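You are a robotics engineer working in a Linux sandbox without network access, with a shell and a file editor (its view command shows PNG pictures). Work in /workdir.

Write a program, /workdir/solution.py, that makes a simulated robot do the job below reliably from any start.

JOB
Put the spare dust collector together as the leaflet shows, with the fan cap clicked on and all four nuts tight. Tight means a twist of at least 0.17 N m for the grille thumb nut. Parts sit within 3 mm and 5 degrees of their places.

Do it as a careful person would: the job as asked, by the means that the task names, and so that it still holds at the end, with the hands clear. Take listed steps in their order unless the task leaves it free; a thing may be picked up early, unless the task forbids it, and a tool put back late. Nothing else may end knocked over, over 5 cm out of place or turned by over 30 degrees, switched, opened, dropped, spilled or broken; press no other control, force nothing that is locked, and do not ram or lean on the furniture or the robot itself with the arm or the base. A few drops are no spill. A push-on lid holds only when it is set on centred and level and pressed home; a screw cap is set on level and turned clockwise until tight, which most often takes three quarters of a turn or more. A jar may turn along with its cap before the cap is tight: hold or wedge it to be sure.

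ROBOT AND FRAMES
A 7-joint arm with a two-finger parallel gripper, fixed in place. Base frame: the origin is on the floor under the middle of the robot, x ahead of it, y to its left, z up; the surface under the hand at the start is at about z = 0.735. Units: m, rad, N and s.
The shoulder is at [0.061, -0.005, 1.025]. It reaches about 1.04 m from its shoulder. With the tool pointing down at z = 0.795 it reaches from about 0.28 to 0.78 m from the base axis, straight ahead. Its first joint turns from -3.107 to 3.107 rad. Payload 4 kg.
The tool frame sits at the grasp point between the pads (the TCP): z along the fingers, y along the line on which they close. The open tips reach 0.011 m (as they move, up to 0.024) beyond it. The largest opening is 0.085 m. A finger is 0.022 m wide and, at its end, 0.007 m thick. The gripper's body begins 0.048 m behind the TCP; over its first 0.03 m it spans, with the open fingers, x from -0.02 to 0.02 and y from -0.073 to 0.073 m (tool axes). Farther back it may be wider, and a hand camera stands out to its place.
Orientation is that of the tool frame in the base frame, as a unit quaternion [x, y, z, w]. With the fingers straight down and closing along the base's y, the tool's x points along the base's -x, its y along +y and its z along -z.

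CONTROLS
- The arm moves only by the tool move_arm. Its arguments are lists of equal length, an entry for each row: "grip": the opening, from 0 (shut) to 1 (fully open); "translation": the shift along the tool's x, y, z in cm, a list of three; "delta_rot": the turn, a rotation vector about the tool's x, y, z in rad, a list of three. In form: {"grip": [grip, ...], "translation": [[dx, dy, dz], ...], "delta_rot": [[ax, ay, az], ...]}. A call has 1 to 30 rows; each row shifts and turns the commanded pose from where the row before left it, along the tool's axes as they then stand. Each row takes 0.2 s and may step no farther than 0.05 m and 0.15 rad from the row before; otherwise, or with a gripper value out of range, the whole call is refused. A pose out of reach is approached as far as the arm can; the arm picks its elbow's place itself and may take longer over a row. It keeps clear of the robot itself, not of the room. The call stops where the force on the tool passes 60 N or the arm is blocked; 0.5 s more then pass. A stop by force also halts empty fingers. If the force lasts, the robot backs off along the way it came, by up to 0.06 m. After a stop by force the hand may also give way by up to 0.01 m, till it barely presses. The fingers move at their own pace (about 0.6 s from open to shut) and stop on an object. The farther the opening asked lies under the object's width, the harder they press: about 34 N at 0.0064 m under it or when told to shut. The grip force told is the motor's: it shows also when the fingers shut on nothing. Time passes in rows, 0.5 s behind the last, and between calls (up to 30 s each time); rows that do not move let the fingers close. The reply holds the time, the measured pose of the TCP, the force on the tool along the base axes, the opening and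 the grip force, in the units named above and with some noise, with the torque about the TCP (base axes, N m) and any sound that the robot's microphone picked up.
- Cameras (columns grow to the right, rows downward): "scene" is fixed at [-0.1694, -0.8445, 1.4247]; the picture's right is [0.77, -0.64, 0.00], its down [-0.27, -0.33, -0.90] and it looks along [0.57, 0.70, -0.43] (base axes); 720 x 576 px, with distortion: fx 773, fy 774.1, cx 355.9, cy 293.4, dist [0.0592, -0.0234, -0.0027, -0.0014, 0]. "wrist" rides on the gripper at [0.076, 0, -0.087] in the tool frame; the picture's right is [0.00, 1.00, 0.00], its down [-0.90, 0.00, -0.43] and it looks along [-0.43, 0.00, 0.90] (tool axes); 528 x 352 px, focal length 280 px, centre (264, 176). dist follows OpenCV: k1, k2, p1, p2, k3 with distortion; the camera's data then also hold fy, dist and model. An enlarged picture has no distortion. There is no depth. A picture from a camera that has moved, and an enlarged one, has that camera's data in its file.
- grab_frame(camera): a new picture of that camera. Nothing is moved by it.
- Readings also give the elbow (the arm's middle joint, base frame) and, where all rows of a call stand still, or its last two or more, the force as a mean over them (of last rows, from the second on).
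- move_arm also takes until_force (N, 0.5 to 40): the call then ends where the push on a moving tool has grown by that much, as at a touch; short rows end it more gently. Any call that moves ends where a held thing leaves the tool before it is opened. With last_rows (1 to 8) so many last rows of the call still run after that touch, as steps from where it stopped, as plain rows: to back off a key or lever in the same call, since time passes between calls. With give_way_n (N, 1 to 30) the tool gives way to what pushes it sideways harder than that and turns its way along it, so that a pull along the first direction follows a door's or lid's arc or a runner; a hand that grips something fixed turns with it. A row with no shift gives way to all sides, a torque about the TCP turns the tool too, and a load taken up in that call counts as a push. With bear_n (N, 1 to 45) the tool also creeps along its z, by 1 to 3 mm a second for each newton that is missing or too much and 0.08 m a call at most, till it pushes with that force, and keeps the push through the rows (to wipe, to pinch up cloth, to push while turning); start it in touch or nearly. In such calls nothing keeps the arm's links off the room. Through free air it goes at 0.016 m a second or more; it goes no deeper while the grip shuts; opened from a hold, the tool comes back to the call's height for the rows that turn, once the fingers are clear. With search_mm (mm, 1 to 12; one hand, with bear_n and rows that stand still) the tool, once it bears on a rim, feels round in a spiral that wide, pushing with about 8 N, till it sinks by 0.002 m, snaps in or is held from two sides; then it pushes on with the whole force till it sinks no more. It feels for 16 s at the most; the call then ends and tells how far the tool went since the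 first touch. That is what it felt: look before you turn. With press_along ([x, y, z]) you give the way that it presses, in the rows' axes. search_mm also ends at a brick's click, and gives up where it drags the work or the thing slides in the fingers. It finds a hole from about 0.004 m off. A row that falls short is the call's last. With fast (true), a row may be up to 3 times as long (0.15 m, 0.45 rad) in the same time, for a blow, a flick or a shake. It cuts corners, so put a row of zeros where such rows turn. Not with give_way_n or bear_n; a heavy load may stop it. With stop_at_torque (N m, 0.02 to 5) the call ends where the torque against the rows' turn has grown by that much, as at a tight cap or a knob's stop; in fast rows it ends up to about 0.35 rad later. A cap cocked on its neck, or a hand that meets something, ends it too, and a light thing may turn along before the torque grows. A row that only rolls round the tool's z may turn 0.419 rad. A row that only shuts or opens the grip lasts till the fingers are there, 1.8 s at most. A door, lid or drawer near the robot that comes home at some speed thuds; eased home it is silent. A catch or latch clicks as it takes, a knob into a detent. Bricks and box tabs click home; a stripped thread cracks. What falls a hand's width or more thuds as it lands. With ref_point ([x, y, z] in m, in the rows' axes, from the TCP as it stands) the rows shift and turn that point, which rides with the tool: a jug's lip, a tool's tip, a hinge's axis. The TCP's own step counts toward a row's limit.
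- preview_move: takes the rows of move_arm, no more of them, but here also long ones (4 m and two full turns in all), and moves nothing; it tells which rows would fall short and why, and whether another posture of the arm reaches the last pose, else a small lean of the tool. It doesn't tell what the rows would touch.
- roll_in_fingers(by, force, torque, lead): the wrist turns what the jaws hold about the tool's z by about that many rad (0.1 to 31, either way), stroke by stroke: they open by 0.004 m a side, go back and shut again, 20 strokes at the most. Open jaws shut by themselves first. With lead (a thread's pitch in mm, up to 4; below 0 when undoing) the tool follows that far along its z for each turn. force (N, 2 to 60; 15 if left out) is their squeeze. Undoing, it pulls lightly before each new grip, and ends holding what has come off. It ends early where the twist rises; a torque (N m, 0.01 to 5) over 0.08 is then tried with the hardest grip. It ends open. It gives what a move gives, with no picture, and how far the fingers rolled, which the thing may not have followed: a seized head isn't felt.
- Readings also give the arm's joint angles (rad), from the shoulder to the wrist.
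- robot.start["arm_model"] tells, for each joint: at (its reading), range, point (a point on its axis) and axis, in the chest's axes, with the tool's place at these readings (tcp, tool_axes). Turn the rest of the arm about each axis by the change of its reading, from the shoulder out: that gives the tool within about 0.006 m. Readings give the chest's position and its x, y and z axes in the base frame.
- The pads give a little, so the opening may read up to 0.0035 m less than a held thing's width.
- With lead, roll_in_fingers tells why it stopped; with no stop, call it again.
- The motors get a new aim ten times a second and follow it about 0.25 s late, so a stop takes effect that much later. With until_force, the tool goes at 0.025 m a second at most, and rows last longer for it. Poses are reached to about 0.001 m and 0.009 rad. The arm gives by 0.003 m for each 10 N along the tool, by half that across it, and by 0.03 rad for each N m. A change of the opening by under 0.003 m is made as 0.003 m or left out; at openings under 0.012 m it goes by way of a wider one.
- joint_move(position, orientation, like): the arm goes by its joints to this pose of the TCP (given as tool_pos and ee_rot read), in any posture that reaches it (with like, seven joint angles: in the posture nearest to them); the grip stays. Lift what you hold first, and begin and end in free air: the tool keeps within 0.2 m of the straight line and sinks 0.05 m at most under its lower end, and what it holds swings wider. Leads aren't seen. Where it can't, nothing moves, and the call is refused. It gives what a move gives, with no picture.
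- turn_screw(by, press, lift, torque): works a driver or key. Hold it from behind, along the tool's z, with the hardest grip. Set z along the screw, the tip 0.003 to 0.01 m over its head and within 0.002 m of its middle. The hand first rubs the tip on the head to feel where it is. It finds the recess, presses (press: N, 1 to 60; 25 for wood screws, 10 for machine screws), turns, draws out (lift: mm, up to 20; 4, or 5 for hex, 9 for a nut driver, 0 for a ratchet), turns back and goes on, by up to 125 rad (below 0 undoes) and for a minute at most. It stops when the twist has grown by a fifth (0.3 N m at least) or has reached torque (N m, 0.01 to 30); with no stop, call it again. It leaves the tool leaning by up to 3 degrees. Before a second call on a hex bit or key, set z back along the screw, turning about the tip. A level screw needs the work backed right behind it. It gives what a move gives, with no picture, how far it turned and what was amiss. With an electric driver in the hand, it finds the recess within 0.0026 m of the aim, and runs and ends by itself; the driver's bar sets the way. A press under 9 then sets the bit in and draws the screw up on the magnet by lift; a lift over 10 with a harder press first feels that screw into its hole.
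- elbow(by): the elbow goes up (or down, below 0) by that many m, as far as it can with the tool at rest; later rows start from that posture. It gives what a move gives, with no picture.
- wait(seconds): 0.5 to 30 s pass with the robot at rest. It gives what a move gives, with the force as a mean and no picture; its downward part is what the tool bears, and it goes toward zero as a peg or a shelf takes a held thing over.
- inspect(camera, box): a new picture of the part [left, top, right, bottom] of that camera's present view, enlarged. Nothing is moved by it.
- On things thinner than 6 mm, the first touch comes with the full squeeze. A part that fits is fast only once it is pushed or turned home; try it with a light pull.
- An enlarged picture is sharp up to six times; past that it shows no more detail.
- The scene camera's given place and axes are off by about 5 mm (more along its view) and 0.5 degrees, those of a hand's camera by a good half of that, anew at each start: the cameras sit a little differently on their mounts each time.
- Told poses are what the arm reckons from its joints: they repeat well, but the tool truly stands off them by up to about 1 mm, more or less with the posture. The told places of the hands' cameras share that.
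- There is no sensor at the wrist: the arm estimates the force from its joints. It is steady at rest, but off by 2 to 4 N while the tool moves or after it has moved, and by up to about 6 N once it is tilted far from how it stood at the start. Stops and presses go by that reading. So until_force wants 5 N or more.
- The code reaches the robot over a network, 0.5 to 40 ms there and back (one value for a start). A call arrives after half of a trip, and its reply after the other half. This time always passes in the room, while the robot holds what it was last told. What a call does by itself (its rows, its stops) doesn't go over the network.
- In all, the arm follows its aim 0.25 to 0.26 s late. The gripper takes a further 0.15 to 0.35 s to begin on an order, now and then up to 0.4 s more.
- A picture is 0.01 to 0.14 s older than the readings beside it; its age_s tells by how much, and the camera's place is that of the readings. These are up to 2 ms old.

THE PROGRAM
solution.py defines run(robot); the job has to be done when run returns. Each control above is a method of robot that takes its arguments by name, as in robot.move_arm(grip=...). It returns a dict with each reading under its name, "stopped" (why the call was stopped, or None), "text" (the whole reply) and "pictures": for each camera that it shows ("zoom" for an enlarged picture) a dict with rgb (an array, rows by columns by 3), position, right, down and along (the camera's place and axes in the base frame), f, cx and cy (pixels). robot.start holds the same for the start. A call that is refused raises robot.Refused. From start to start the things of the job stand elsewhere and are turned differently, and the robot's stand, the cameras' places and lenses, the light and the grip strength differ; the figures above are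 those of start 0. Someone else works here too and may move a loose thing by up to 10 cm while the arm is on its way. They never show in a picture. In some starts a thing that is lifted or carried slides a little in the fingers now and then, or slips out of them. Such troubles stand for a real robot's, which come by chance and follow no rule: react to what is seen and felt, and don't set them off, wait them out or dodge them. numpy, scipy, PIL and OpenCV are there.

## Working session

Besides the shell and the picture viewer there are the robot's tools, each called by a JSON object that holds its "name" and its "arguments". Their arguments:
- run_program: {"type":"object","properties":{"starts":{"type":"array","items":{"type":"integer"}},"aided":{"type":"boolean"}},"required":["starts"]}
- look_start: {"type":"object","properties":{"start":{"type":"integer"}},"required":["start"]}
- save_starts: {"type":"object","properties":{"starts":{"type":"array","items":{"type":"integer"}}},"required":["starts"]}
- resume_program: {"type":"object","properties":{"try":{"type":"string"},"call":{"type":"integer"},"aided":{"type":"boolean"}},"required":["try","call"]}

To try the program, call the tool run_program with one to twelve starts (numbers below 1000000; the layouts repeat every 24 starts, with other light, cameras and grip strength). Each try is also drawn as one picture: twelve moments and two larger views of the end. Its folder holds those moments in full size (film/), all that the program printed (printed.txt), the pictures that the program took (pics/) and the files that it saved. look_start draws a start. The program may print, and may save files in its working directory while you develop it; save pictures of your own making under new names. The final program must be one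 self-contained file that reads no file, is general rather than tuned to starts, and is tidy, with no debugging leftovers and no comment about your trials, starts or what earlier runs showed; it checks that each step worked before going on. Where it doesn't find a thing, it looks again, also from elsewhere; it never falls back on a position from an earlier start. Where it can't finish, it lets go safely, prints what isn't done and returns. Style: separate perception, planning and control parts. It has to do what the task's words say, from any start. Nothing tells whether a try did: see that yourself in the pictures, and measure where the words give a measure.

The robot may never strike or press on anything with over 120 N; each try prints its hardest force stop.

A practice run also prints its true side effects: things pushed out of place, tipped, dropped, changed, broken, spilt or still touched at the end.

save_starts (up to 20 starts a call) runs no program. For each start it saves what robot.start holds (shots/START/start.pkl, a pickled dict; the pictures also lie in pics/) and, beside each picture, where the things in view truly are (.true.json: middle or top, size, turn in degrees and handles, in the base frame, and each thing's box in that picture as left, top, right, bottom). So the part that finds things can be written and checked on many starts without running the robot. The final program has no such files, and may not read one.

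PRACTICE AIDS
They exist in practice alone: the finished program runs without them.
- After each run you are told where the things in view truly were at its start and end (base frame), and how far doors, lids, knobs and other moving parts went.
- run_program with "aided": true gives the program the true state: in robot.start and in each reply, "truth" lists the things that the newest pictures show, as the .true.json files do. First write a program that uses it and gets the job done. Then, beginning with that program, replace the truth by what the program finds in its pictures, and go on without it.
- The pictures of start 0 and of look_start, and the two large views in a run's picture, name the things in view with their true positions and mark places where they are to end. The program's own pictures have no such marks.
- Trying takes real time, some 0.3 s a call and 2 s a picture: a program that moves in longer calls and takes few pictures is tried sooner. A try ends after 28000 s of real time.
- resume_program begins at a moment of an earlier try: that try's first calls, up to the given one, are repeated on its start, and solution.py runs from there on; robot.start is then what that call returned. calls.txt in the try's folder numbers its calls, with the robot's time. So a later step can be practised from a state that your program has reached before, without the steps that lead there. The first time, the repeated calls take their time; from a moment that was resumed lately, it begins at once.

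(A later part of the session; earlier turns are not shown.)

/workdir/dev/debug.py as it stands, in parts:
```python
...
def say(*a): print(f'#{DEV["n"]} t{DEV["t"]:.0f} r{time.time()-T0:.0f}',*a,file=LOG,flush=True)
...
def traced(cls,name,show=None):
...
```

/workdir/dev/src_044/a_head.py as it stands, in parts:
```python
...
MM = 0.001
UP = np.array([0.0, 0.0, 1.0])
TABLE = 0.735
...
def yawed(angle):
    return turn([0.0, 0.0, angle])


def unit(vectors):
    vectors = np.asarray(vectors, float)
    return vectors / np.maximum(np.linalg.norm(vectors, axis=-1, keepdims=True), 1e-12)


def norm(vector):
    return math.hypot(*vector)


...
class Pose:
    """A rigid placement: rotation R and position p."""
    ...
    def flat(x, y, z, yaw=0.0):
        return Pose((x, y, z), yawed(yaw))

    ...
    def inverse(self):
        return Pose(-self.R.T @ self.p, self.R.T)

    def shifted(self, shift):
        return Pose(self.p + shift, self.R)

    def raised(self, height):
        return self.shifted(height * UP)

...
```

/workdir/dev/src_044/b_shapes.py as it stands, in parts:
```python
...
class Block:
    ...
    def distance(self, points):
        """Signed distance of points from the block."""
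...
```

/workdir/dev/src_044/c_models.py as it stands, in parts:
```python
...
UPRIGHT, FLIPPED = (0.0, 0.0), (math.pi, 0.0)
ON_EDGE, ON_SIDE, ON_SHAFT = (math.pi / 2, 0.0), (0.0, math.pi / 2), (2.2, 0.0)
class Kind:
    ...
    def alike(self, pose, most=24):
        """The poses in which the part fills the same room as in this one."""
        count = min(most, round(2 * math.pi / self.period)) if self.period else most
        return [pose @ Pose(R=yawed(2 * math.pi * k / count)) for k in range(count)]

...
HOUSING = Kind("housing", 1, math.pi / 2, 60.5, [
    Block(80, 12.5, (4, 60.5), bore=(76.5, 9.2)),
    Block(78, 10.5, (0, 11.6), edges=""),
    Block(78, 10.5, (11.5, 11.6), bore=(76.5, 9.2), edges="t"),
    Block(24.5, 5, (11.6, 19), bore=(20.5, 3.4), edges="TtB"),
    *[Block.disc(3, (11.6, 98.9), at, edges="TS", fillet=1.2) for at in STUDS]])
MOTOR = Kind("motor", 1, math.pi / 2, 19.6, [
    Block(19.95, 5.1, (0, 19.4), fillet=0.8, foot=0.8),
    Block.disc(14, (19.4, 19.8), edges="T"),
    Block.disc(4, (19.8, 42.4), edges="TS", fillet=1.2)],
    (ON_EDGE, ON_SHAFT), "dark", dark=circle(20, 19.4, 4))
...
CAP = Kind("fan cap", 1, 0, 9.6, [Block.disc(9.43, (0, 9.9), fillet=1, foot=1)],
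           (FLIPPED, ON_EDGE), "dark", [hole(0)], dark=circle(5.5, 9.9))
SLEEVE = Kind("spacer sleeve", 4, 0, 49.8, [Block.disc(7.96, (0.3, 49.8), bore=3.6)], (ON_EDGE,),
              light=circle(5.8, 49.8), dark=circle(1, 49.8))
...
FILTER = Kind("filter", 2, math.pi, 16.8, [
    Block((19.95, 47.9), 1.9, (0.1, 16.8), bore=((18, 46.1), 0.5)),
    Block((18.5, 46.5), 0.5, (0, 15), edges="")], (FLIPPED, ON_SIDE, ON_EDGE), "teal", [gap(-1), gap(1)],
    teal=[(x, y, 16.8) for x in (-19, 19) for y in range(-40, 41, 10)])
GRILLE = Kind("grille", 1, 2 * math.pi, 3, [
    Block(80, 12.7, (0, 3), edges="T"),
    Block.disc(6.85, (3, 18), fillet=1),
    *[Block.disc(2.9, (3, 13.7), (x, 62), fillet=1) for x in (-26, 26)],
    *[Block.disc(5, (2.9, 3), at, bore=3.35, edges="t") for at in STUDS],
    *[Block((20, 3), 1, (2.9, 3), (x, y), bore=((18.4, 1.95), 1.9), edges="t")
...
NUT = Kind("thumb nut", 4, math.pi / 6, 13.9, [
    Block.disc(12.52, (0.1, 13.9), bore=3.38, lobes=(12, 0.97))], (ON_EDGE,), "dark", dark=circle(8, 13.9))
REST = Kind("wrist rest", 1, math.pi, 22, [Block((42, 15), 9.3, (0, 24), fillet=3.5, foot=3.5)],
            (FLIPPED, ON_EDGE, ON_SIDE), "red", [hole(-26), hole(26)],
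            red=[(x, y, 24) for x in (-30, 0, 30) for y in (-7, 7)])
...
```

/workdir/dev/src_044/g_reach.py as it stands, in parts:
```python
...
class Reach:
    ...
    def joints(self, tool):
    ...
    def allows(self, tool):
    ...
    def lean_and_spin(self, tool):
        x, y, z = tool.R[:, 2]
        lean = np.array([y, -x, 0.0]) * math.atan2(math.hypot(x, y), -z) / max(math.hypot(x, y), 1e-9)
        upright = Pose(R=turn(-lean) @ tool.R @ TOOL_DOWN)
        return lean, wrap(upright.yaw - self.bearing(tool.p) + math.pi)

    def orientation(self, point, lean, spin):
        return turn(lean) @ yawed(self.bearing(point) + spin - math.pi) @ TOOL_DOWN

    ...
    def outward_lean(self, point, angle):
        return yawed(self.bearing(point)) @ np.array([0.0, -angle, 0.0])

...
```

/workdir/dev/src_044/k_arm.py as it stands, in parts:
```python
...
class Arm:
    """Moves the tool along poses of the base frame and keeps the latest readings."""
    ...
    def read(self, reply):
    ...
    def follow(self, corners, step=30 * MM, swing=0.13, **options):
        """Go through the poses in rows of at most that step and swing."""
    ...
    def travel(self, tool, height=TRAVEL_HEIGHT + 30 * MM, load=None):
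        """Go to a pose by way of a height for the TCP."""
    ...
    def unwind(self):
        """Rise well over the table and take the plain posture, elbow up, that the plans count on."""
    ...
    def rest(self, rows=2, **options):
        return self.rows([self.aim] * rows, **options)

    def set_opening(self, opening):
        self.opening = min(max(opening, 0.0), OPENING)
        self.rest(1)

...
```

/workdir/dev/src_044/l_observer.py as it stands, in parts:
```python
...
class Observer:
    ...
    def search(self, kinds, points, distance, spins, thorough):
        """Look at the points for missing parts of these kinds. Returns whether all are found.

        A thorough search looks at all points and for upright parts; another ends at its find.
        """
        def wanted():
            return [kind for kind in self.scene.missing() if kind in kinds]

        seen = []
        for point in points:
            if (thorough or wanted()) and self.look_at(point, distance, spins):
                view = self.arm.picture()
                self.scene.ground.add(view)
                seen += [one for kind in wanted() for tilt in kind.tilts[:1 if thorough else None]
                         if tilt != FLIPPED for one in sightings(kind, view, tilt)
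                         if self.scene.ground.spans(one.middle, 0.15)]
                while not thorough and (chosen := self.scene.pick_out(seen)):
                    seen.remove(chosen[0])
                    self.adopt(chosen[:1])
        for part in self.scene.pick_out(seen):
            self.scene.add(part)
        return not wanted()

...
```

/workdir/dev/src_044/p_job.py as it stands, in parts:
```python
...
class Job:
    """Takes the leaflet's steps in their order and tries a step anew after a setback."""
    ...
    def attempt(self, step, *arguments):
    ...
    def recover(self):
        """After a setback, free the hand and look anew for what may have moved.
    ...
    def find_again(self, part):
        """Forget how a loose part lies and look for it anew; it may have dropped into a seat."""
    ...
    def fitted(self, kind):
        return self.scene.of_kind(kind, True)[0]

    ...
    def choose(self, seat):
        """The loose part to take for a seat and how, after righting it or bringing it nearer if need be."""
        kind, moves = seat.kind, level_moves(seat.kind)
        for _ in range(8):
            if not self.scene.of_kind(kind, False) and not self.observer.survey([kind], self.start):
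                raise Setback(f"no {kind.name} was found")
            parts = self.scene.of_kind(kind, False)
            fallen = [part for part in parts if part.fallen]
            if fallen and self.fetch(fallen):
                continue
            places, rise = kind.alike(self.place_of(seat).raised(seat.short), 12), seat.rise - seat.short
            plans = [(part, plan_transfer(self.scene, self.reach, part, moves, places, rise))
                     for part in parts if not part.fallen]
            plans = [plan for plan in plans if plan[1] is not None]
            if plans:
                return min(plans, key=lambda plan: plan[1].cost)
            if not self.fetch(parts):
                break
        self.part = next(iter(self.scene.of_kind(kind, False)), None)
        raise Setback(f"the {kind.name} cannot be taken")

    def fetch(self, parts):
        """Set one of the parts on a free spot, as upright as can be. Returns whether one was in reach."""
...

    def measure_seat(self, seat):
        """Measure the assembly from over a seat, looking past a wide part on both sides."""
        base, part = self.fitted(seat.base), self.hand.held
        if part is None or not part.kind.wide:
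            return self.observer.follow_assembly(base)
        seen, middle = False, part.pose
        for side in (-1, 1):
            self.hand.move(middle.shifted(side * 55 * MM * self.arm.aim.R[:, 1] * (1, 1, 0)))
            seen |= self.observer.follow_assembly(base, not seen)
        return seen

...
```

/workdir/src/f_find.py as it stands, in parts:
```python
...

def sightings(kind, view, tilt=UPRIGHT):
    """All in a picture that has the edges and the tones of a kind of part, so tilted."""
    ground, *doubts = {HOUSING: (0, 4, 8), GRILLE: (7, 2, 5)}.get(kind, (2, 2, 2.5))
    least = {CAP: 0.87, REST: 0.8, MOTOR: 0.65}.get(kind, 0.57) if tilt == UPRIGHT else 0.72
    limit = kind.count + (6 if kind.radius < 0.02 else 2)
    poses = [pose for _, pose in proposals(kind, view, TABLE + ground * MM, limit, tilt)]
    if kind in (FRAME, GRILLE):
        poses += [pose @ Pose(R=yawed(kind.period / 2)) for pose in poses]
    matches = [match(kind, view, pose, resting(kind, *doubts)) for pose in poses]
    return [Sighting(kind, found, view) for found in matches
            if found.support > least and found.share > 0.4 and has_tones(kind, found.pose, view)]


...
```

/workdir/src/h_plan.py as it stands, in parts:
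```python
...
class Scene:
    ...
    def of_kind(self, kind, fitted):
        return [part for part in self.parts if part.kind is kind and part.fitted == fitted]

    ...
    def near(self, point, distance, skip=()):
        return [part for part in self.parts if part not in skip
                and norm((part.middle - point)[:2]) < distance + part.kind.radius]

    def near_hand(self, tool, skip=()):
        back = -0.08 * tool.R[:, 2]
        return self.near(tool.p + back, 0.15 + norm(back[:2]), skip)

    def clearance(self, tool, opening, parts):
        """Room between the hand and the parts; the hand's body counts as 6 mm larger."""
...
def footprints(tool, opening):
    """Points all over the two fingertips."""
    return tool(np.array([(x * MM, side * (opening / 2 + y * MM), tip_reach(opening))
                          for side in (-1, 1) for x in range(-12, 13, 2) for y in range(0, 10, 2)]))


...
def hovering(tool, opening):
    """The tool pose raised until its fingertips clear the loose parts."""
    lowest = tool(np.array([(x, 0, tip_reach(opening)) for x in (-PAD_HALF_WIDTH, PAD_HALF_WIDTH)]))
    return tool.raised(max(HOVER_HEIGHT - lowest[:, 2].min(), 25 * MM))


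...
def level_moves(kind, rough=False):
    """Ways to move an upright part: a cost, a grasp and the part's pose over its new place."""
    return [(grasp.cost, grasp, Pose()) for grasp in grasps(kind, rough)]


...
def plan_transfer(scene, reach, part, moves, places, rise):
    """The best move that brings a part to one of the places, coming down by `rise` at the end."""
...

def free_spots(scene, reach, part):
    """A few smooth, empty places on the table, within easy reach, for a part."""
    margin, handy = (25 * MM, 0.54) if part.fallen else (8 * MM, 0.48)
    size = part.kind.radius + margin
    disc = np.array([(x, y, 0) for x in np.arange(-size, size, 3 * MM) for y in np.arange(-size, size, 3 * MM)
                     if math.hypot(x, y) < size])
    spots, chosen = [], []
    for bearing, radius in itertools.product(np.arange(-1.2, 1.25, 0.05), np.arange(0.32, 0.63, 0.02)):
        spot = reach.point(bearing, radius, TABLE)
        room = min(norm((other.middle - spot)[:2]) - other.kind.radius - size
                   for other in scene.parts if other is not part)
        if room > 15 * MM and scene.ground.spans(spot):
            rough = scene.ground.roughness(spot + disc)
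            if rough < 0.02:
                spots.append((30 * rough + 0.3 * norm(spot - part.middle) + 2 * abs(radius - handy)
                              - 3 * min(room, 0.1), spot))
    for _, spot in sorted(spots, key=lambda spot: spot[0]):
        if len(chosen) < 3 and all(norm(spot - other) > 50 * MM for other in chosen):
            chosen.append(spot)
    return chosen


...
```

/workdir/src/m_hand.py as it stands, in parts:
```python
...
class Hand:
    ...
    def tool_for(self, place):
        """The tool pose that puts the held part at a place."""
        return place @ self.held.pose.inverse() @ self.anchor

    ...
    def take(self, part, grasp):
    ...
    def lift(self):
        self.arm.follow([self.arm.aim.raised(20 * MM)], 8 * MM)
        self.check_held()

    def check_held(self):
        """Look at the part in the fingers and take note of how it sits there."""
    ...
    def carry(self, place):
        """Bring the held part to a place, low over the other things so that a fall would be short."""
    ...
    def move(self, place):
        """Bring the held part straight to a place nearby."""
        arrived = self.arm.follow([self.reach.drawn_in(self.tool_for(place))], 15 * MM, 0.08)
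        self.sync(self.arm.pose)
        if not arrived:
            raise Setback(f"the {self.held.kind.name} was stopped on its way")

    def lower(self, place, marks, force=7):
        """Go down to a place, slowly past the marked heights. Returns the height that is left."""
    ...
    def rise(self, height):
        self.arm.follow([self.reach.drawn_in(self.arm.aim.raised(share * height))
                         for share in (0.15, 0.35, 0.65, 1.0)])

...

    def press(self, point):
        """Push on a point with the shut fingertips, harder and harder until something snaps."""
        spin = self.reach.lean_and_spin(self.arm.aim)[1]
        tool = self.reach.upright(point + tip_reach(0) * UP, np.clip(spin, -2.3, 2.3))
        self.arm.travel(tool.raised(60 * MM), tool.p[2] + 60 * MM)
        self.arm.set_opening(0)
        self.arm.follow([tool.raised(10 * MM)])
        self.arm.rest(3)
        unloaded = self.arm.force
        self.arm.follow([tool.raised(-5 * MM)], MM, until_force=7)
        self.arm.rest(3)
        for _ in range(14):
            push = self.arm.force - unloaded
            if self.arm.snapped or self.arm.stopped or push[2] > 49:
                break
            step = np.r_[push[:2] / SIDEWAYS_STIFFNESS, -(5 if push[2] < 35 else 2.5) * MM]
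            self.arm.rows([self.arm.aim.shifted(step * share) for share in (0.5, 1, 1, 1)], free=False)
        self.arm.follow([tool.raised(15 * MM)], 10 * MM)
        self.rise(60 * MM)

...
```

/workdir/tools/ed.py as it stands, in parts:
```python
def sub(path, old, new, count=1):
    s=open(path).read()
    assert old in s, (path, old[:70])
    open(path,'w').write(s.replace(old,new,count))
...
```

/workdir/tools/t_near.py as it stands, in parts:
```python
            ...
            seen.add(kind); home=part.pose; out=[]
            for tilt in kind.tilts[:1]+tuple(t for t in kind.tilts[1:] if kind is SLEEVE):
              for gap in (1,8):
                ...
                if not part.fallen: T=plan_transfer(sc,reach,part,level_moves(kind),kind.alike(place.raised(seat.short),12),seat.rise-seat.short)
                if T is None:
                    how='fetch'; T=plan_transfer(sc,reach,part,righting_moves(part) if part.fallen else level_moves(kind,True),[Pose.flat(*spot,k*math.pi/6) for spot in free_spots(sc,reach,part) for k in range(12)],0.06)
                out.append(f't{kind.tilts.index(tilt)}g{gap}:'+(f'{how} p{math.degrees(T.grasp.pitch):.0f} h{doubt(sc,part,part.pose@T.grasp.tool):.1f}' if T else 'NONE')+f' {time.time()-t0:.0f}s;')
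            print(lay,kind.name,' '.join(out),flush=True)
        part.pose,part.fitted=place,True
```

View /workdir/view/fp.png

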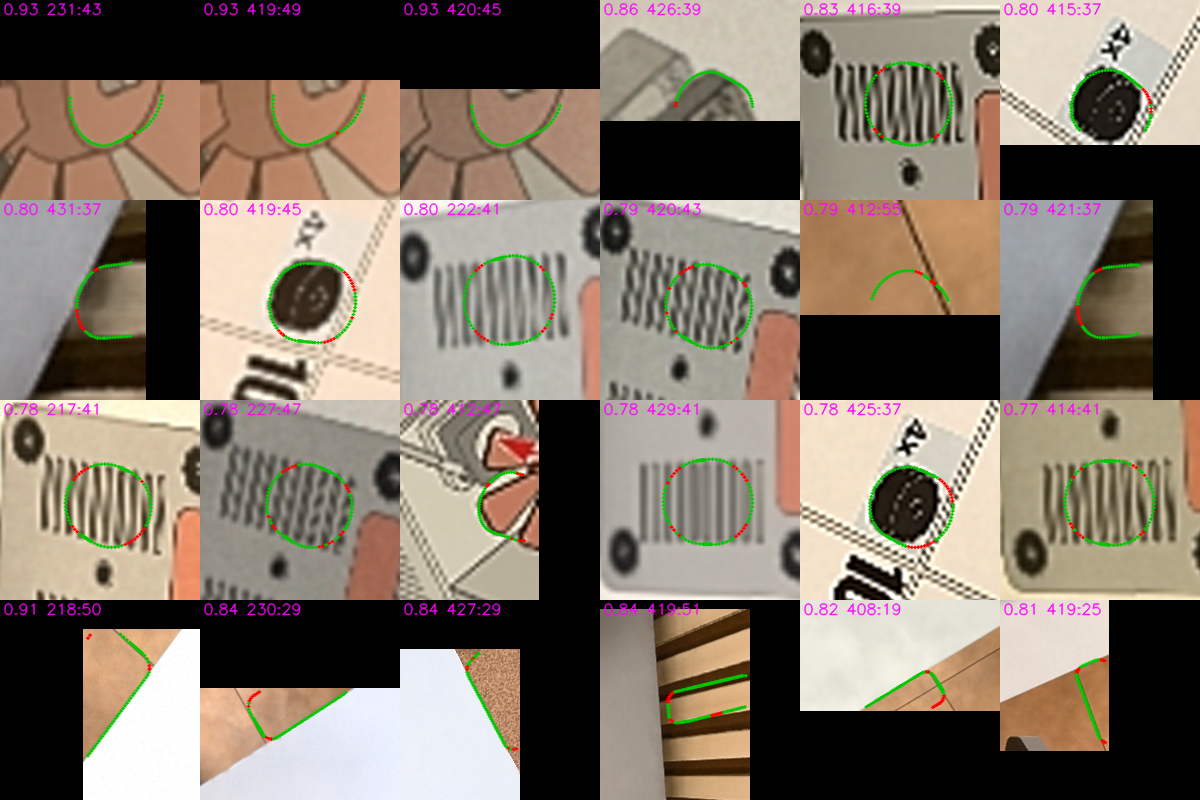

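```bash
cd /workdir && cat src/g_reach.py; sed -n 1,75p src/c_models.py; sed -n 140,175p src/c_models.py; sed -n 262,320p src/f_find.py
```

```text
# =============================================================================
# Planning
# =============================================================================

TOOL_DOWN = np.diag([-1.0, 1.0, -1.0])
SPIN_LIMIT = 2.65


class Reach:
    """What the arm can reach with its elbow up, from the arm model.

    The tool's orientation is told by its lean (a level rotation vector) and its spin, which is
    0 with the camera on the far side and is bounded by the last joint.
    """

    def __init__(self, start):
        model, chest = start["arm_model"], Pose(start["chest position"], np.array(start["chest axes"]).T)
        points, axes = chest(model["point"]), unit(np.array(model["axis"]) @ chest.R.T)
        self.shoulder = np.r_[points[0, :2], points[1, 2]]
        self.upper = abs((points[3] - points[1]) @ axes[2])
        self.fore = abs((points[5] - points[3]) @ axes[4])
        self.hand = abs((chest(model["tcp"]) - points[5]) @ axes[6])
        self.longest = self.upper + self.fore - 22 * MM

    def wrist(self, tool):
        return tool.p - self.hand * tool.R[:, 2] - self.shoulder

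    def bearing(self, point):
        return math.atan2(point[1] - self.shoulder[1], point[0] - self.shoulder[0])

    def radius(self, point):
        return norm(np.asarray(point)[:2] - self.shoulder[:2])

    def point(self, bearing, radius, z):
        return np.r_[self.shoulder[:2] + radius * yawed(bearing)[:2, 0], z]

    def joints(self, tool):
        wrist = self.wrist(tool)
        span = min(norm(wrist), self.upper + self.fore)
        elbow = math.acos(np.clip(
            (span ** 2 - self.upper ** 2 - self.fore ** 2) / (2 * self.upper * self.fore), -1, 1))
        base = math.atan2(wrist[1], wrist[0])
        lift = (math.atan2(norm(wrist[:2]), wrist[2])
                - math.atan2(self.fore * math.sin(elbow), self.upper + self.fore * math.cos(elbow)))
        rest = (yawed(base) @ turn([0, lift + elbow, 0])).T @ tool.R @ yawed(math.pi)
        twist = math.atan2(rest[1, 2], rest[0, 2])
        bend = math.acos(np.clip(rest[2, 2], -1, 1))
        roll = math.atan2(rest[2, 1], -rest[2, 0])
        return np.array([base, lift, 0.0, elbow, -twist, bend, -roll])

    def allows(self, tool):
        if not 0.27 < norm(self.wrist(tool)) <= self.longest:
            return False
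        spin = self.lean_and_spin(tool)[1]
        if abs(spin) > SPIN_LIMIT:
            return False
        _, lift, _, _, twist, bend, roll = self.joints(tool)
        return (lift > 0.25 and 0.15 < bend < 1.95 and abs(twist) < 1.45
                and abs(roll) < SPIN_LIMIT and abs(roll - spin) < 2)

    def swivel(self, tool, elbow):
        """How far the elbow has swung out from its highest place: the angle and the height lost."""
        axis, arm = unit(self.wrist(tool)), elbow - self.shoulder
        out, top = arm - axis * (arm @ axis), unit(UP - axis * axis[2])
        return math.acos(np.clip(unit(out) @ top, -1, 1)), (norm(out) - out @ top) * top[2]

    def strain(self, tool):
        """A small cost for a spin near its limit."""
        return 0.02 * self.lean_and_spin(tool)[1] ** 2

    def lean_and_spin(self, tool):
        x, y, z = tool.R[:, 2]
        lean = np.array([y, -x, 0.0]) * math.atan2(math.hypot(x, y), -z) / max(math.hypot(x, y), 1e-9)
        upright = Pose(R=turn(-lean) @ tool.R @ TOOL_DOWN)
        return lean, wrap(upright.yaw - self.bearing(tool.p) + math.pi)

    def orientation(self, point, lean, spin):
        return turn(lean) @ yawed(self.bearing(point) + spin - math.pi) @ TOOL_DOWN

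    def upright(self, point, spin):
        return Pose(point, self.orientation(point, np.zeros(3), spin))

    def outward_lean(self, point, angle):
        return yawed(self.bearing(point)) @ np.array([0.0, -angle, 0.0])

    def drawn_in(self, tool):
        """The pose, shifted toward the base as far as it is out of reach."""
        wrist = self.wrist(tool)
        room = math.sqrt(max((self.longest + 5 * MM) ** 2 - wrist[2] ** 2, 0.01))
        return tool.shifted(np.r_[unit(wrist[:2]) * min(0.0, room - norm(wrist[:2])), 0.0])


STUDS = [(61 * a, 61 * b) for a, b in CORNERS]

# Ways in which a part can lie, as rotation vectors (x, y).
UPRIGHT, FLIPPED = (0.0, 0.0), (math.pi, 0.0)
ON_EDGE, ON_SIDE, ON_SHAFT = (math.pi / 2, 0.0), (0.0, math.pi / 2), (2.2, 0.0)


class Kind:
    """A kind of part: its blocks (origin in the middle of its underside) and how to tell it.

    `period` is the turn about its axis that maps it onto itself (0 for a round part), `face`
    the height of the edges by which it is spotted from above, and `tones` names the tone
    that it has at some points of its top. `falls` lists the other ways in which it can lie,
    `body` is the tone that it shows then, and `hollows` tell its underside from its top.
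    """

    def __init__(self, name, count, period, face, blocks, falls=(), body=None, hollows=(), **tones):
        self.name, self.count, self.period, self.blocks = name, count, period, blocks
        self.tilts, self.body, self.hollows = (UPRIGHT, *falls), body, hollows
        self.face = face * MM
        self.tones = {tone: np.array(points) * MM for tone, points in tones.items()}
        corners = np.vstack([block.place(np.array([
            (a * block.half[0], b * block.half[1], height)
            for a, b in CORNERS for height in (block.low, block.high)])) for block in blocks])
        self.half = np.abs(corners[:, :2]).max(0)
        self.height = corners[:, 2].max()
        self.middle = np.array([0.0, 0.0, self.height / 2])
        self.step = min(3.5 * MM, max(0.9 * MM, max(2 * self.half.max(), self.height) / 40))
        self.skin = np.vstack([block.skin() for block in blocks])
        self.radius = float(np.hypot(self.skin[:, 0], self.skin[:, 1]).max())
        self.wide = self.radius > 80 * MM
        centre = np.array([0.0, 0.0, blocks[0].high / 2])
        self.core = centre + 0.7 * (blocks[0].skin() - centre)

    def hides(self, points, eye, margin):
        hidden = np.zeros(len(points), bool)
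        for block in self.blocks:
            hidden |= block.hides(points, eye, margin)
        return hidden

    def visible_edges(self, eye):
        rows = np.vstack([block.samples(eye, self.step) for block in self.blocks])
        lifted = rows[:, :3] + 0.3 * MM * unit(eye - rows[:, :3])
        return rows[~self.hides(lifted, eye, -0.12 * MM)]

    def distance(self, points):
        return np.min([block.distance(points) for block in self.blocks], axis=0)

    def lying(self, tilt):
        """The part turned by a rotation vector (x, y), resting on z = 0, its middle over the origin."""
        pose = Pose(R=turn([*tilt, 0.0]))
        return pose.shifted(-np.r_[pose(self.middle)[:2], pose(self.skin)[:, 2].min() * any(tilt)])

    def alike(self, pose, most=24):
        """The poses in which the part fills the same room as in this one."""
        count = min(most, round(2 * math.pi / self.period)) if self.period else most
        return [pose @ Pose(R=yawed(2 * math.pi * k / count)) for k in range(count)]

    def nearest_like(self, pose, yaw):
        return min(self.alike(pose), key=lambda like: abs(wrap(like.yaw - yaw)))

    def upturned(self, pose):
        """The pose with top and underside swapped that has most nearly the same outline."""
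        widest = self.skin[np.hypot(*self.skin[:, :2].T) > 0.8 * self.radius, 2]
        return pose @ Pose((0, 0, widest.min() + widest.max()), turn([*FLIPPED, 0]))

    def steady(self, pose):
        """The pose, told as its like that is nearest to a way of lying, and that way."""
        return min(((like, self.lying(tilt)) for like in self.alike(pose) for tilt in self.tilts),
                   key=lambda pair: round((pair[0] @ pair[1].inverse()).tilt, 6))


def circle(radius, height, count=8):
    light=[(x, 45, 3) for x in (-46, -36, -26, 26, 36, 46)])

NUT = Kind("thumb nut", 4, math.pi / 6, 13.9, [
    Block.disc(12.52, (0.1, 13.9), bore=3.38, lobes=(12, 0.97))], (ON_EDGE,), "dark", dark=circle(8, 13.9))

REST = Kind("wrist rest", 1, math.pi, 22, [Block((42, 15), 9.3, (0, 24), fillet=3.5, foot=3.5)],
            (FLIPPED, ON_EDGE, ON_SIDE), "red", [hole(-26), hole(26)],
            red=[(x, y, 24) for x in (-30, 0, 30) for y in (-7, 7)])

KINDS = (HOUSING, FRAME, GRILLE, FAN, REST, FILTER, MOTOR, NUT, SLEEVE, CAP)

OPENING = 85.1 * MM
PAD_HALF_WIDTH = 11 * MM
CAMERA = Pose((76.3 * MM, 0.1 * MM, -85.8 * MM),
              np.array([[0, 1, 0], [-0.90268, 0, -0.43031], [-0.43031, 0, 0.90268]]).T)


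def tip_reach(width):
    """How far the fingertips lie beyond the TCP at an opening."""
    return math.sqrt((57.5 * MM) ** 2 - (width / 2 - 5.7 * MM) ** 2) - 33.3 * MM


def finger_blocks(width):
    """Pads, fingers and links in the tool frame."""
    tip, gap = tip_reach(width) / MM, width / 2 / MM
    sizes = ((11, 0, 7.5, tip - 38, tip), (8, 7, 13.5, tip - 38, tip - 14),
             (19.5, 1, 15, tip - 70, tip - 38), (13.5, 1, 32, tip - 70, tip - 39))
    return [Block((half, (outer - inner) / 2), 0, (low, high), (0, side * (gap + (inner + outer) / 2)))
            for half, inner, outer, low, high in sizes for side in (-1, 1)]


HAND_BODY = [Block((20, 70), 5, (-95, -52)), Block((38, 43), 30, (-140, -78)),
             Block.disc(47, (-310, -140)), Block((42, 48), 10, (-172, -136), (42, 0)),
             Block((21, 18), 3, (-122, -78), (83, 0))]

    `rims` rises to 1 on long straight runs of edges, `bumps` counts how often the fingers have met
    something at each place, and `known` lists points that are known to lie over the table.
    """

    CELL, CORNER, NEAREST = 2 * MM, np.array([0.0, -1.0]), 0.28

    def __init__(self):
        self.map = np.full((1000, 550), 2, np.uint8)
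        self.rims, self.bumps = np.zeros((2, *self.map.shape), np.float32)
        self.known = []

    def forget(self):
        self.map[:] = 2

    def cells(self, points):
        cells = np.round((np.asarray(points)[..., :2] - self.CORNER) / self.CELL).astype(int)
        cells = np.clip(cells, 0, np.array(self.map.shape[::-1]) - 1)
        return cells[..., 1], cells[..., 0]

    def add(self, view):
        edges = (view.distances.min(0) < 2.5).astype(np.uint8)
        edges[-12:] = 2
        lens = np.array([[view.f, 0, view.centre[0]], [0, view.f, view.centre[1]], [0, 0, 1]])
        plane = view.camera.inverse() @ Pose(np.r_[self.CORNER, TABLE + 7 * MM])
        seen = cv2.warpPerspective(edges, lens @ np.c_[plane.R[:, :2] * self.CELL, plane.p],
                                   self.map.shape[::-1], flags=cv2.INTER_NEAREST | cv2.WARP_INVERSE_MAP,
                                   borderValue=2)
        self.map = np.minimum(self.map, seen)

    def find_rims(self):
        """Tell rims and rails from the edges that a small part and its shadow make."""
        edges, ridges = (self.map == 1).astype(np.float32), np.zeros_like(self.rims)
        grid = np.stack(np.mgrid[-50:51, -50:51], -1) * self.CELL / MM
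        for angle in np.arange(0, math.pi, 0.1):
            offsets = grid @ yawed(angle)[:2, :2]
            line, band = (np.exp(-((offsets / (60, width)) ** 2).sum(-1)) for width in (7, 24))
            ridges = np.maximum(ridges, cv2.filter2D(edges, -1, line / line.sum() - band / band.sum()))
        self.rims = 4 * ridges ** 2 * cv2.dilate(edges, np.ones((3, 3)))

    def spans(self, point, margin=0.0):
        """Whether a point lies among the known ones, if there are any, or before them within reach."""
        if not self.known:
            return True
        low, high = np.r_[self.NEAREST, np.min(self.known, 0)[1:]], np.max(self.known, 0)
        return bool(((low - margin < point) & (point < high + margin))[:2].all())

    def roughness(self, points):
        return float(self.map[self.cells(points)].mean())

    def hazard(self, points, weight):
        """A cost for fingertips at the points: for rims and edges, by that weight, and for earlier bumps."""
        cells = self.cells(points)
        seen = self.rims[cells].max() + 0.25 * self.map[cells].mean()
        return float(weight * seen + self.bumps[cells].mean())

    def mark(self, points):
        """Note that something was met at these places."""
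        self.bumps[self.cells(points)] += 1
```

```bash
cd /workdir && export OMP_NUM_THREADS=1 OPENBLAS_NUM_THREADS=1 && rm -rf dev/src_046 && cp -r src dev/src_046 && python3 - <<'E'
exec(open('tools/ed.py').read())
sub('src/f_find.py','''def sightings(kind, view, tilt=UPRIGHT):
    """All in a picture that has the edges and the tones of a kind of part, so tilted."""
    ground, *doubts = {HOUSING: (0, 4, 8), GRILLE: (7, 2, 5)}.get(kind, (2, 2, 2.5))
    least = {CAP: 0.87, REST: 0.8, MOTOR: 0.65}.get(kind, 0.57) if tilt == UPRIGHT else 0.72
''','''def sightings(kind, view, tilt, sure):
    """All in a picture that has the edges and the tones of a kind of part, so tilted.

    Unless they have to be `sure`, small parts may have lost some of their outline in a shadow.
    """
    ground, *doubts = {HOUSING: (0, 4, 8), GRILLE: (7, 2, 5)}.get(kind, (2, 2, 2.5))
    small = {CAP: 0.87} if sure else {CAP: 0.7, NUT: 0.5, SLEEVE: 0.5}
    least = {REST: 0.8, MOTOR: 0.65, **small}.get(kind, 0.57) if tilt == UPRIGHT else 0.72
''')
sub('src/l_observer.py','sightings(kind, view, tilt)\n','sightings(kind, view, tilt, thorough)\n')
sub('src/l_observer.py','''        A thorough search looks at all points and for upright parts; another ends at its find.
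''','''        A thorough search looks at all points and for upright parts; another examines whatever
        it sights and ends at its find.
''')
sub('src/h_plan.py','''def free_spots(scene, reach, part):''','''def plan_drag(scene, reach, part):
    """The tool poses, if any, between which the shut fingertips draw a hemmed-in part into the open."""
    skin, others = part.pose(part.kind.skin), scene.near(part.middle, 0.1, [part])

    def room(way):
        return min([0.1] + [other.kind.distance(other.pose.inverse()(skin + way)).min() for other in others])

    way = max((30 * MM * yawed(angle)[:, 0] for angle in np.arange(0, math.tau, 0.1)),
              key=lambda way: 3 * room(way / 3) + room(way))
    if room(0 * way) > min(20 * MM, room(way) - 8 * MM):
        return None
    spot = part.middle + 0.4 * unit(way) * ((skin - part.middle) @ unit(way)).max()
    leans = [away * unit(np.cross(UP, way)) + reach.outward_lean(spot, outward)
             for away in np.arange(0, 0.7, 0.1) for outward in np.arange(0, 0.7, 0.15)]
    tips = footprints(Pose(), 0.0)
    for lean, spin in itertools.product(sorted(leans, key=norm), np.arange(-2.6, 2.7, 0.2)):
        rotation = reach.orientation(spot, lean, spin)
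        heights = tips @ rotation[2]
        tool = Pose(spot - rotation @ tips[heights < heights.min() + MM].mean(0), rotation)
        while reach.allows(tool) and scene.clearance(tool, 0.0, [part]) < 0:
            tool = tool.raised(2 * MM)
        if all(reach.allows(pose) and scene.clearance(pose, 0.0, scene.near_hand(pose, [part])) > 2 * MM
               for pose in (tool, hovering(tool, 0.0), tool.shifted(way))):
            return tool, tool.shifted(way)
    return None


def free_spots(scene, reach, part):''')
sub('src/m_hand.py','''    def press(self, point):''','''    def drag(self, start, end):
        """Set the shut fingertips on a part at one pose and draw it along to another."""
        self.arm.opening = 0.0
        self.arm.travel(hovering(start, 0.0))
        if self.arm.follow([start.raised(8 * MM)], 5 * MM, until_force=7):
            self.arm.follow([start.raised(-8 * MM)], MM, until_force=6)
            self.arm.follow([self.arm.aim.shifted(end.p - start.p).raised(-2 * MM)], 3 * MM, until_force=20)
        self.rise(60 * MM)

    def press(self, point):''')
sub('src/p_job.py','''            if not self.fetch(parts):
                break
''','''            if not self.fetch(parts) and not any(self.draw_out(part) for part in parts):
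                break
''')
sub('src/p_job.py','''    def measure_seat(self, seat):''','''    def draw_out(self, part):
        """Draw a part away from what leaves the fingers no room. Returns whether that could be tried."""
        poses = plan_drag(self.scene, self.reach, part)
        if poses is not None:
            self.hand.drag(*poses)
            self.find_again(part)
        return poses is not None

    def measure_seat(self, seat):''')
s=open('tools/t_near.py').read()
s=s.replace("""                out.append(f't{kind""","""                if T is None:
                    t0=time.time(); D=plan_drag(sc,reach,part)
                    if D: out.append(f't{kind.tilts.index(tilt)}g{gap}:DRAG l{math.degrees(norm(reach.lean_and_spin(D[0])[0])):.0f} {time.time()-t0:.0f}s;'); continue
                out.append(f't{kind""").replace("if kind is SLEEVE)","if kind is SLEEVE or t==ON_EDGE and kind in (CAP,NUT))")
open('tools/t_near.py','w').write(s)
E
(python3 tools/t_near.py 1 0 3 > /tmp/n0.log 2>&1 & python3 tools/t_near.py 2 7 14 > /tmp/n1.log 2>&1 & wait); cat /tmp/n?.log
```

```text
0 motor t0g1:fetch p-4 h0.0 4s; t0g8:direct p12 h0.0 0s;
0 fan wheel t0g8:direct p0 h0.0 0s;
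0 fan cap t0g1:DRAG l36 7s; t0g8:direct p-12 h0.0 6s; t2g1:DRAG l24 9s; t2g8:DRAG l9 2s;
0 spacer sleeve t0g1:direct p0 h0.0 6s; t0g8:direct p0 h0.0 5s; t1g1:fetch p-15 h0.0 3s; t1g8:fetch p-15 h0.0 1s;
0 filter t0g1:DRAG l0 0s; t0g8:NONE 0s;
0 thumb nut t0g1:direct p18 h0.6 7s; t0g8:direct p25 h0.1 7s; t1g1:DRAG l29 16s; t1g8:DRAG l0 1s;
0 wrist rest t0g1:DRAG l17 2s; t0g8:DRAG l9 1s;
3 no scene [0, 1, 5, 8, 10, 11, 12, 13, 14, 15, 17, 18, 20, 21, 22]
7 no scene [0, 1, 5, 8, 10, 11, 12, 13, 14, 15, 17, 18, 20, 21, 22]
14 motor t0g1:direct p21 h0.0 0s; t0g8:direct p15 h0.0 0s;
14 fan wheel t0g1:direct p0 h0.0 4s; t0g8:direct p9 h0.0 3s;
14 fan cap t0g1:DRAG l42 8s; t0g8:direct p-6 h0.0 8s; t2g1:DRAG l25 8s; t2g8:DRAG l9 1s;
14 spacer sleeve t0g1:DRAG l0 0s; t0g8:direct p0 h0.0 3s; t1g1:DRAG l0 0s; t1g8:DRAG l0 0s;
14 filter t0g8:fetch p-33 h0.0 6s;
14 thumb nut t0g1:DRAG l34 13s; t0g8:direct p-12 h0.0 4s; t1g1:DRAG l17 4s; t1g8:DRAG l0 1s;
14 wrist rest t0g1:direct p-6 h0.0 0s; t0g8:fetch p55 h0.0 12s;
```

```bash
cd /workdir && python3 - <<'E'
exec(open('tools/ed.py').read())
sub('src/h_plan.py','''        return min([0.1] + [other.kind.distance(other.pose.inverse()(skin + way)).min() for other in others])
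''','''        """Distance from the others after such a shift; loose ones give way and count as farther off."""
        return min([45 * MM] + [other.kind.distance(other.pose.inverse()(skin + way)).min()
                                + (0 if other.fitted else 20 * MM) for other in others])
''')
sub('src/h_plan.py','''    if room(0 * way) > min(20 * MM, room(way) - 8 * MM):''','''    if room(way) < room(0 * way) + 6 * MM:''')
E
cat >> dev/debug.py <<'E'
if hasattr(Hand,'drag'): traced(Hand,'drag',lambda s,r,a,b:f'lean {math.degrees(norm(s.reach.lean_and_spin(a)[0])):.0f} way {(b.p-a.p)*1000}')
E
cat > dev/dragtest.py <<'E'
# ---- dev harness: lay parts tight beside the housing and draw them out ----
_follow=Arm.follow
VERB=[0]
def follow(self,corners,*a,**k):
    r=_follow(self,corners,*a,**k)
    if VERB[0] and 'until_force' in k: say('  follow',r,'F',self.force,'off',(self.pose.p-corners[-1].p)*1000)
    return r
Arm.follow=follow
def do(self):
  try:
    self.arm.unwind(); self.attempt(self.find_housing); self.attempt(self.find_parts)
    rng=np.random.default_rng(int(abs(self.arm.joints.sum())*1e6)); H=self.fitted(HOUSING)
    for kind in (CAP,NUT,CAP,FILTER,REST,SLEEVE):
      try:
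        T=None
        for _ in range(2):
          for part in self.scene.of_kind(kind,False):
            if part.fallen or T: continue
            for _ in range(6):
                way=yawed(rng.uniform(-1.2,1.2))@unit(-H.pose.p*(1,1,0)); l=H.pose.R.T@way
                yaw=H.pose.yaw+(math.pi/2)*((abs(l[0])>abs(l[1]))==(kind is REST))
                for d in np.arange(0.25,0.08,-0.001):
                    pose=Pose.flat(*(H.pose.p+d*way)[:2],TABLE+6*MM,yaw)
                    if HOUSING.distance(H.pose.inverse()(pose.raised(0.02)(kind.skin))).min()<4*MM: break
                if not all(o.kind.distance(o.pose.inverse()(pose(kind.skin))).min()>15*MM for o in self.scene.near(pose.p,0.08,[part]) if not o.fitted): continue
                T=plan_transfer(self.scene,self.reach,part,level_moves(kind),kind.alike(pose.raised(0.1),12),0.0)
                if T: break
            if T: break
          if T or not self.fetch(self.scene.of_kind(kind,False)): break
        if not T: say('SKIP',kind.name); continue
        self.part=part; self.hand.take(part,T.grasp); self.hand.lift(); self.hand.carry(T.place); self.hand.check_held()
        pose=T.place; others=self.scene.near(pose.p,0.2,[part])
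        while pose.p[2]>TABLE+8*MM and self.scene.clearance(self.hand.tool_for(pose.raised(-4*MM)),self.arm.width+10*MM,others)>3*MM: pose=pose.raised(-4*MM)
        self.hand.move(T.place); self.hand.lower(pose,[0.0])
        say('DROP',kind.name,H.pose.inverse()(part.middle)*1000)
        self.arm.set_opening(self.arm.width+8*MM); self.arm.rest(4); self.hand.held=None; self.hand.rise(0.11)
        self.find_again(part); part=self.scene.parts[-1]
        if part.kind is not kind: say('LOST'); continue
        before=part.middle; VERB[0]=1
        ok=self.draw_out(part); VERB[0]=0; part=self.scene.parts[-1]
        say('DRAWN',kind.name,ok,(part.middle-before)*1000,'tilt %.0f'%math.degrees(part.pose.tilt))
        say('FETCH',self.fetch([part]))
      except Setback as e:
        say('HARNESS SETBACK',e); self.recover()
  except Exception:
    import traceback; say('CRASH',traceback.format_exc()); print('CRASH')
  self.seats=[]
Job.do=do
E
tools/build.sh dev/debug.py dev/dragtest.py
```

```text
2606 solution.py
```

{"name": "run_program", "arguments": {"starts": [217,221,226,230], "aided": true}}

```text
start 217: the program ran to its end; ended at 922 s after 442 calls; force stops 1, the hardest at 60 N; side effects: none; picture: runs/047_start217/film.png
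truly, at the start (base frame, m): dust collector housing middle [0.555, 0.133, 0.784], turned 137.0 degrees; fan motor middle [0.444, 0.389, 0.757], turned 31.0 degrees; fan wheel middle [0.679, 0.379, 0.747], turned -90.0 degrees; spacer sleeve middle [0.718, 0.066, 0.76], turned 23.0 degrees; spacer sleeve middle [0.687, -0.14, 0.764], turned -46.0 degrees; spacer sleeve middle [0.736, 0.157, 0.76], turned 2.0 degrees; spacer sleeve middle [0.582, -0.232, 0.764], turned -132.0 degrees; filter frame middle [0.695, 0.548, 0.75], turned -90.0 degrees; pleated filter middle [0.553, 0.55, 0.747], turned 0.0 degrees; pleated filter middle [0.52, -0.274, 0.747], turned 0.0 degrees; slotted grille middle [0.695, -0.248, 0.756], turned -90.0 degrees; wrist rest middle [0.763, 0.382, 0.751], turned -90.0 degrees; fan cap middle [0.443, 0.525, 0.74], turned -137.0 degrees; grille thumb nut middle [0.593, -0.058, 0.746], turned 127.0 degrees; grille thumb nut middle [0.741, -0.102, 0.746], turned 116.0 degrees; grille thumb nut middle [0.537, -0.048, 0.746], turned -90.0 degrees
truly, at the end (base frame, m): dust collector housing middle [0.555, 0.133, 0.784], turned 137.0 degrees; fan motor middle [0.444, 0.389, 0.757], turned 31.0 degrees; fan wheel middle [0.679, 0.379, 0.747], turned -90.0 degrees; spacer sleeve middle [0.718, 0.066, 0.76], turned 23.0 degrees; spacer sleeve middle [0.687, -0.141, 0.764], turned -46.0 degrees; spacer sleeve middle [0.451, 0.067, 0.743], turned -55.0 degrees; spacer sleeve middle [0.582, -0.233, 0.764], turned -132.0 degrees; filter frame middle [0.695, 0.548, 0.75], turned -90.0 degrees; pleated filter middle [0.553, 0.55, 0.747], turned 0.0 degrees; pleated filter middle [0.489, 0.218, 0.743], turned 136.0 degrees; slotted grille middle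 [0.695, -0.249, 0.756], turned -90.0 degrees; wrist rest middle [0.5, 0.028, 0.747], turned 142.0 degrees; fan cap middle [0.442, 0.29, 0.74], turned 150.0 degrees; grille thumb nut middle [0.593, -0.059, 0.746], turned 127.0 degrees; grille thumb nut middle [0.353, 0.272, 0.742], turned -120.0 degrees; grille thumb nut middle [0.537, -0.049, 0.746], turned -90.0 degrees
The dust collector is assembled.

start 221: the program ran to its end; ended at 867 s after 424 calls; force stops 0; side effects: none; picture: runs/047_start221/film.png
truly, at the start (base frame, m): dust collector housing middle [0.638, 0.111, 0.784], turned -17.0 degrees; fan motor middle [0.338, 0.408, 0.757], turned -126.0 degrees; fan wheel middle [0.625, 0.327, 0.747], turned -101.0 degrees; spacer sleeve middle [0.773, 0.107, 0.76], turned 170.0 degrees; spacer sleeve middle [0.589, -0.179, 0.764], turned 52.0 degrees; spacer sleeve middle [0.771, -0.081, 0.764], turned 73.0 degrees; spacer sleeve middle [0.691, -0.144, 0.764], turned 167.0 degrees; filter frame middle [0.695, 0.498, 0.75], turned -90.0 degrees; pleated filter middle [0.562, 0.513, 0.747], turned 15.0 degrees; pleated filter middle [0.562, -0.29, 0.747], turned -80.0 degrees; slotted grille middle [0.732, -0.315, 0.756], turned 79.0 degrees; wrist rest middle [0.763, 0.332, 0.751], turned -90.0 degrees; fan cap middle [0.347, 0.271, 0.74], turned -57.0 degrees; grille thumb nut middle [0.593, -0.098, 0.746], turned -90.0 degrees; grille thumb nut middle [0.596, -0.217, 0.746], turned -179.0 degrees; grille thumb nut middle [0.382, -0.307, 0.742], turned 180.0 degrees
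truly, at the end (base frame, m): dust collector housing middle [0.638, 0.111, 0.784], turned -17.0 degrees; fan motor middle [0.338, 0.408, 0.757], turned -126.0 degrees; fan wheel middle [0.625, 0.327, 0.747], turned -101.0 degrees; spacer sleeve middle [0.773, 0.107, 0.76], turned 170.0 degrees; spacer sleeve middle [0.443, 0.435, 0.76], turned 110.0 degrees; spacer sleeve middle [0.771, -0.081, 0.764], turned 73.0 degrees; spacer sleeve middle [0.691, -0.144, 0.764], turned 167.0 degrees; filter frame middle [0.695, 0.498, 0.75], turned -90.0 degrees; pleated filter middle [0.388, 0.196, 0.743], turned -62.0 degrees; pleated filter middle [0.562, -0.29, 0.747], turned -80.0 degrees; slotted grille middle [0.732, -0.315, 0.756], turned 79.0 degrees; wrist rest middle [0.44, 0.0, 0.747], turned 180.0 degrees; fan cap middle [0.261, 0.46, 0.74], turned -38.0 degrees; grille thumb nut middle [0.53, -0.095, 0.746], turned 90.0 degrees; grille thumb nut middle [0.596, -0.217, 0.746], turned -179.0 degrees; grille thumb nut middle [0.382, -0.307, 0.742], turned 180.0 degrees
The dust collector is assembled.

start 226: the program ran to its end; ended at 707 s after 389 calls; force stops 0; side effects: none; picture: runs/047_start226/film.png
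truly, at the start (base frame, m): dust collector housing middle [0.588, 0.104, 0.784], turned -42.0 degrees; fan motor middle [0.583, 0.424, 0.76], turned -92.0 degrees; fan wheel middle [0.717, 0.332, 0.748], turned -92.0 degrees; spacer sleeve middle [0.766, 0.069, 0.76], turned 163.0 degrees; spacer sleeve middle [0.738, -0.133, 0.764], turned 63.0 degrees; spacer sleeve middle [0.738, -0.001, 0.76], turned -39.0 degrees; spacer sleeve middle [0.666, -0.134, 0.764], turned -80.0 degrees; filter frame middle [0.738, 0.5, 0.75], turned -92.0 degrees; pleated filter middle [0.586, 0.546, 0.747], turned 147.0 degrees; pleated filter middle [0.603, -0.315, 0.747], turned 0.0 degrees; slotted grille middle [0.752, -0.254, 0.756], turned -97.0 degrees; wrist rest middle [0.8, 0.332, 0.751], turned -92.0 degrees; fan cap middle [0.516, 0.331, 0.74], turned 161.0 degrees; grille thumb nut middle [0.643, -0.098, 0.746], turned -90.0 degrees; grille thumb nut middle [0.629, -0.195, 0.746], turned -19.0 degrees; grille thumb nut middle [0.594, -0.074, 0.746], turned -22.0 degrees
truly, at the end (base frame, m): 
The dust collector is assembled.

start 230: the program ran to its end; ended at 855 s after 420 calls; force stops 0; side effects: none; picture: runs/047_start230/film.png
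truly, at the start (base frame, m): dust collector housing middle [0.596, 0.112, 0.784], turned -174.0 degrees; fan motor middle [0.556, 0.378, 0.76], turned 156.0 degrees; fan wheel middle [0.679, 0.329, 0.747], turned -90.0 degrees; spacer sleeve middle [0.73, 0.112, 0.76], turned 142.0 degrees; spacer sleeve middle [0.768, -0.15, 0.764], turned -176.0 degrees; spacer sleeve middle [0.757, -0.012, 0.76], turned -162.0 degrees; spacer sleeve middle [0.662, -0.189, 0.764], turned -118.0 degrees; filter frame middle [0.695, 0.498, 0.75], turned -90.0 degrees; pleated filter middle [0.553, 0.5, 0.747], turned 0.0 degrees; pleated filter middle [0.56, -0.239, 0.747], turned 8.0 degrees; slotted grille middle [0.725, -0.316, 0.756], turned -7.0 degrees; wrist rest middle [0.763, 0.332, 0.751], turned -90.0 degrees; fan cap middle [0.397, 0.381, 0.74], turned 131.0 degrees; grille thumb nut middle [0.626, -0.159, 0.746], turned -95.0 degrees; grille thumb nut middle [0.705, -0.132, 0.746], turned -105.0 degrees; grille thumb nut middle [0.498, -0.323, 0.746], turned -133.0 degrees
truly, at the end (base frame, m): dust collector housing middle [0.596, 0.112, 0.784], turned -174.0 degrees; fan motor middle [0.556, 0.378, 0.76], turned 156.0 degrees; fan wheel middle [0.679, 0.329, 0.748], turned -90.0 degrees; spacer sleeve middle [0.73, 0.112, 0.76], turned 142.0 degrees; spacer sleeve middle [0.493, 0.049, 0.743], turned -4.0 degrees; spacer sleeve middle [0.757, -0.012, 0.76], turned -162.0 degrees; spacer sleeve middle [0.662, -0.189, 0.764], turned -118.0 degrees; filter frame middle [0.695, 0.498, 0.75], turned -90.0 degrees; pleated filter middle [0.553, 0.5, 0.747], turned 0.0 degrees; pleated filter middle [0.393, -0.14, 0.743], turned 60.0 degrees; slotted grille middle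 [0.725, -0.316, 0.756], turned -7.0 degrees; wrist rest middle [0.427, 0.279, 0.747], turned 30.0 degrees; fan cap middle [0.34, 0.391, 0.74], turned 94.0 degrees; grille thumb nut middle [0.626, -0.159, 0.746], turned -95.0 degrees; grille thumb nut middle [0.367, -0.316, 0.742], turned -60.0 degrees; grille thumb nut middle [0.498, -0.323, 0.746], turned -133.0 degrees
The dust collector is assembled.
```

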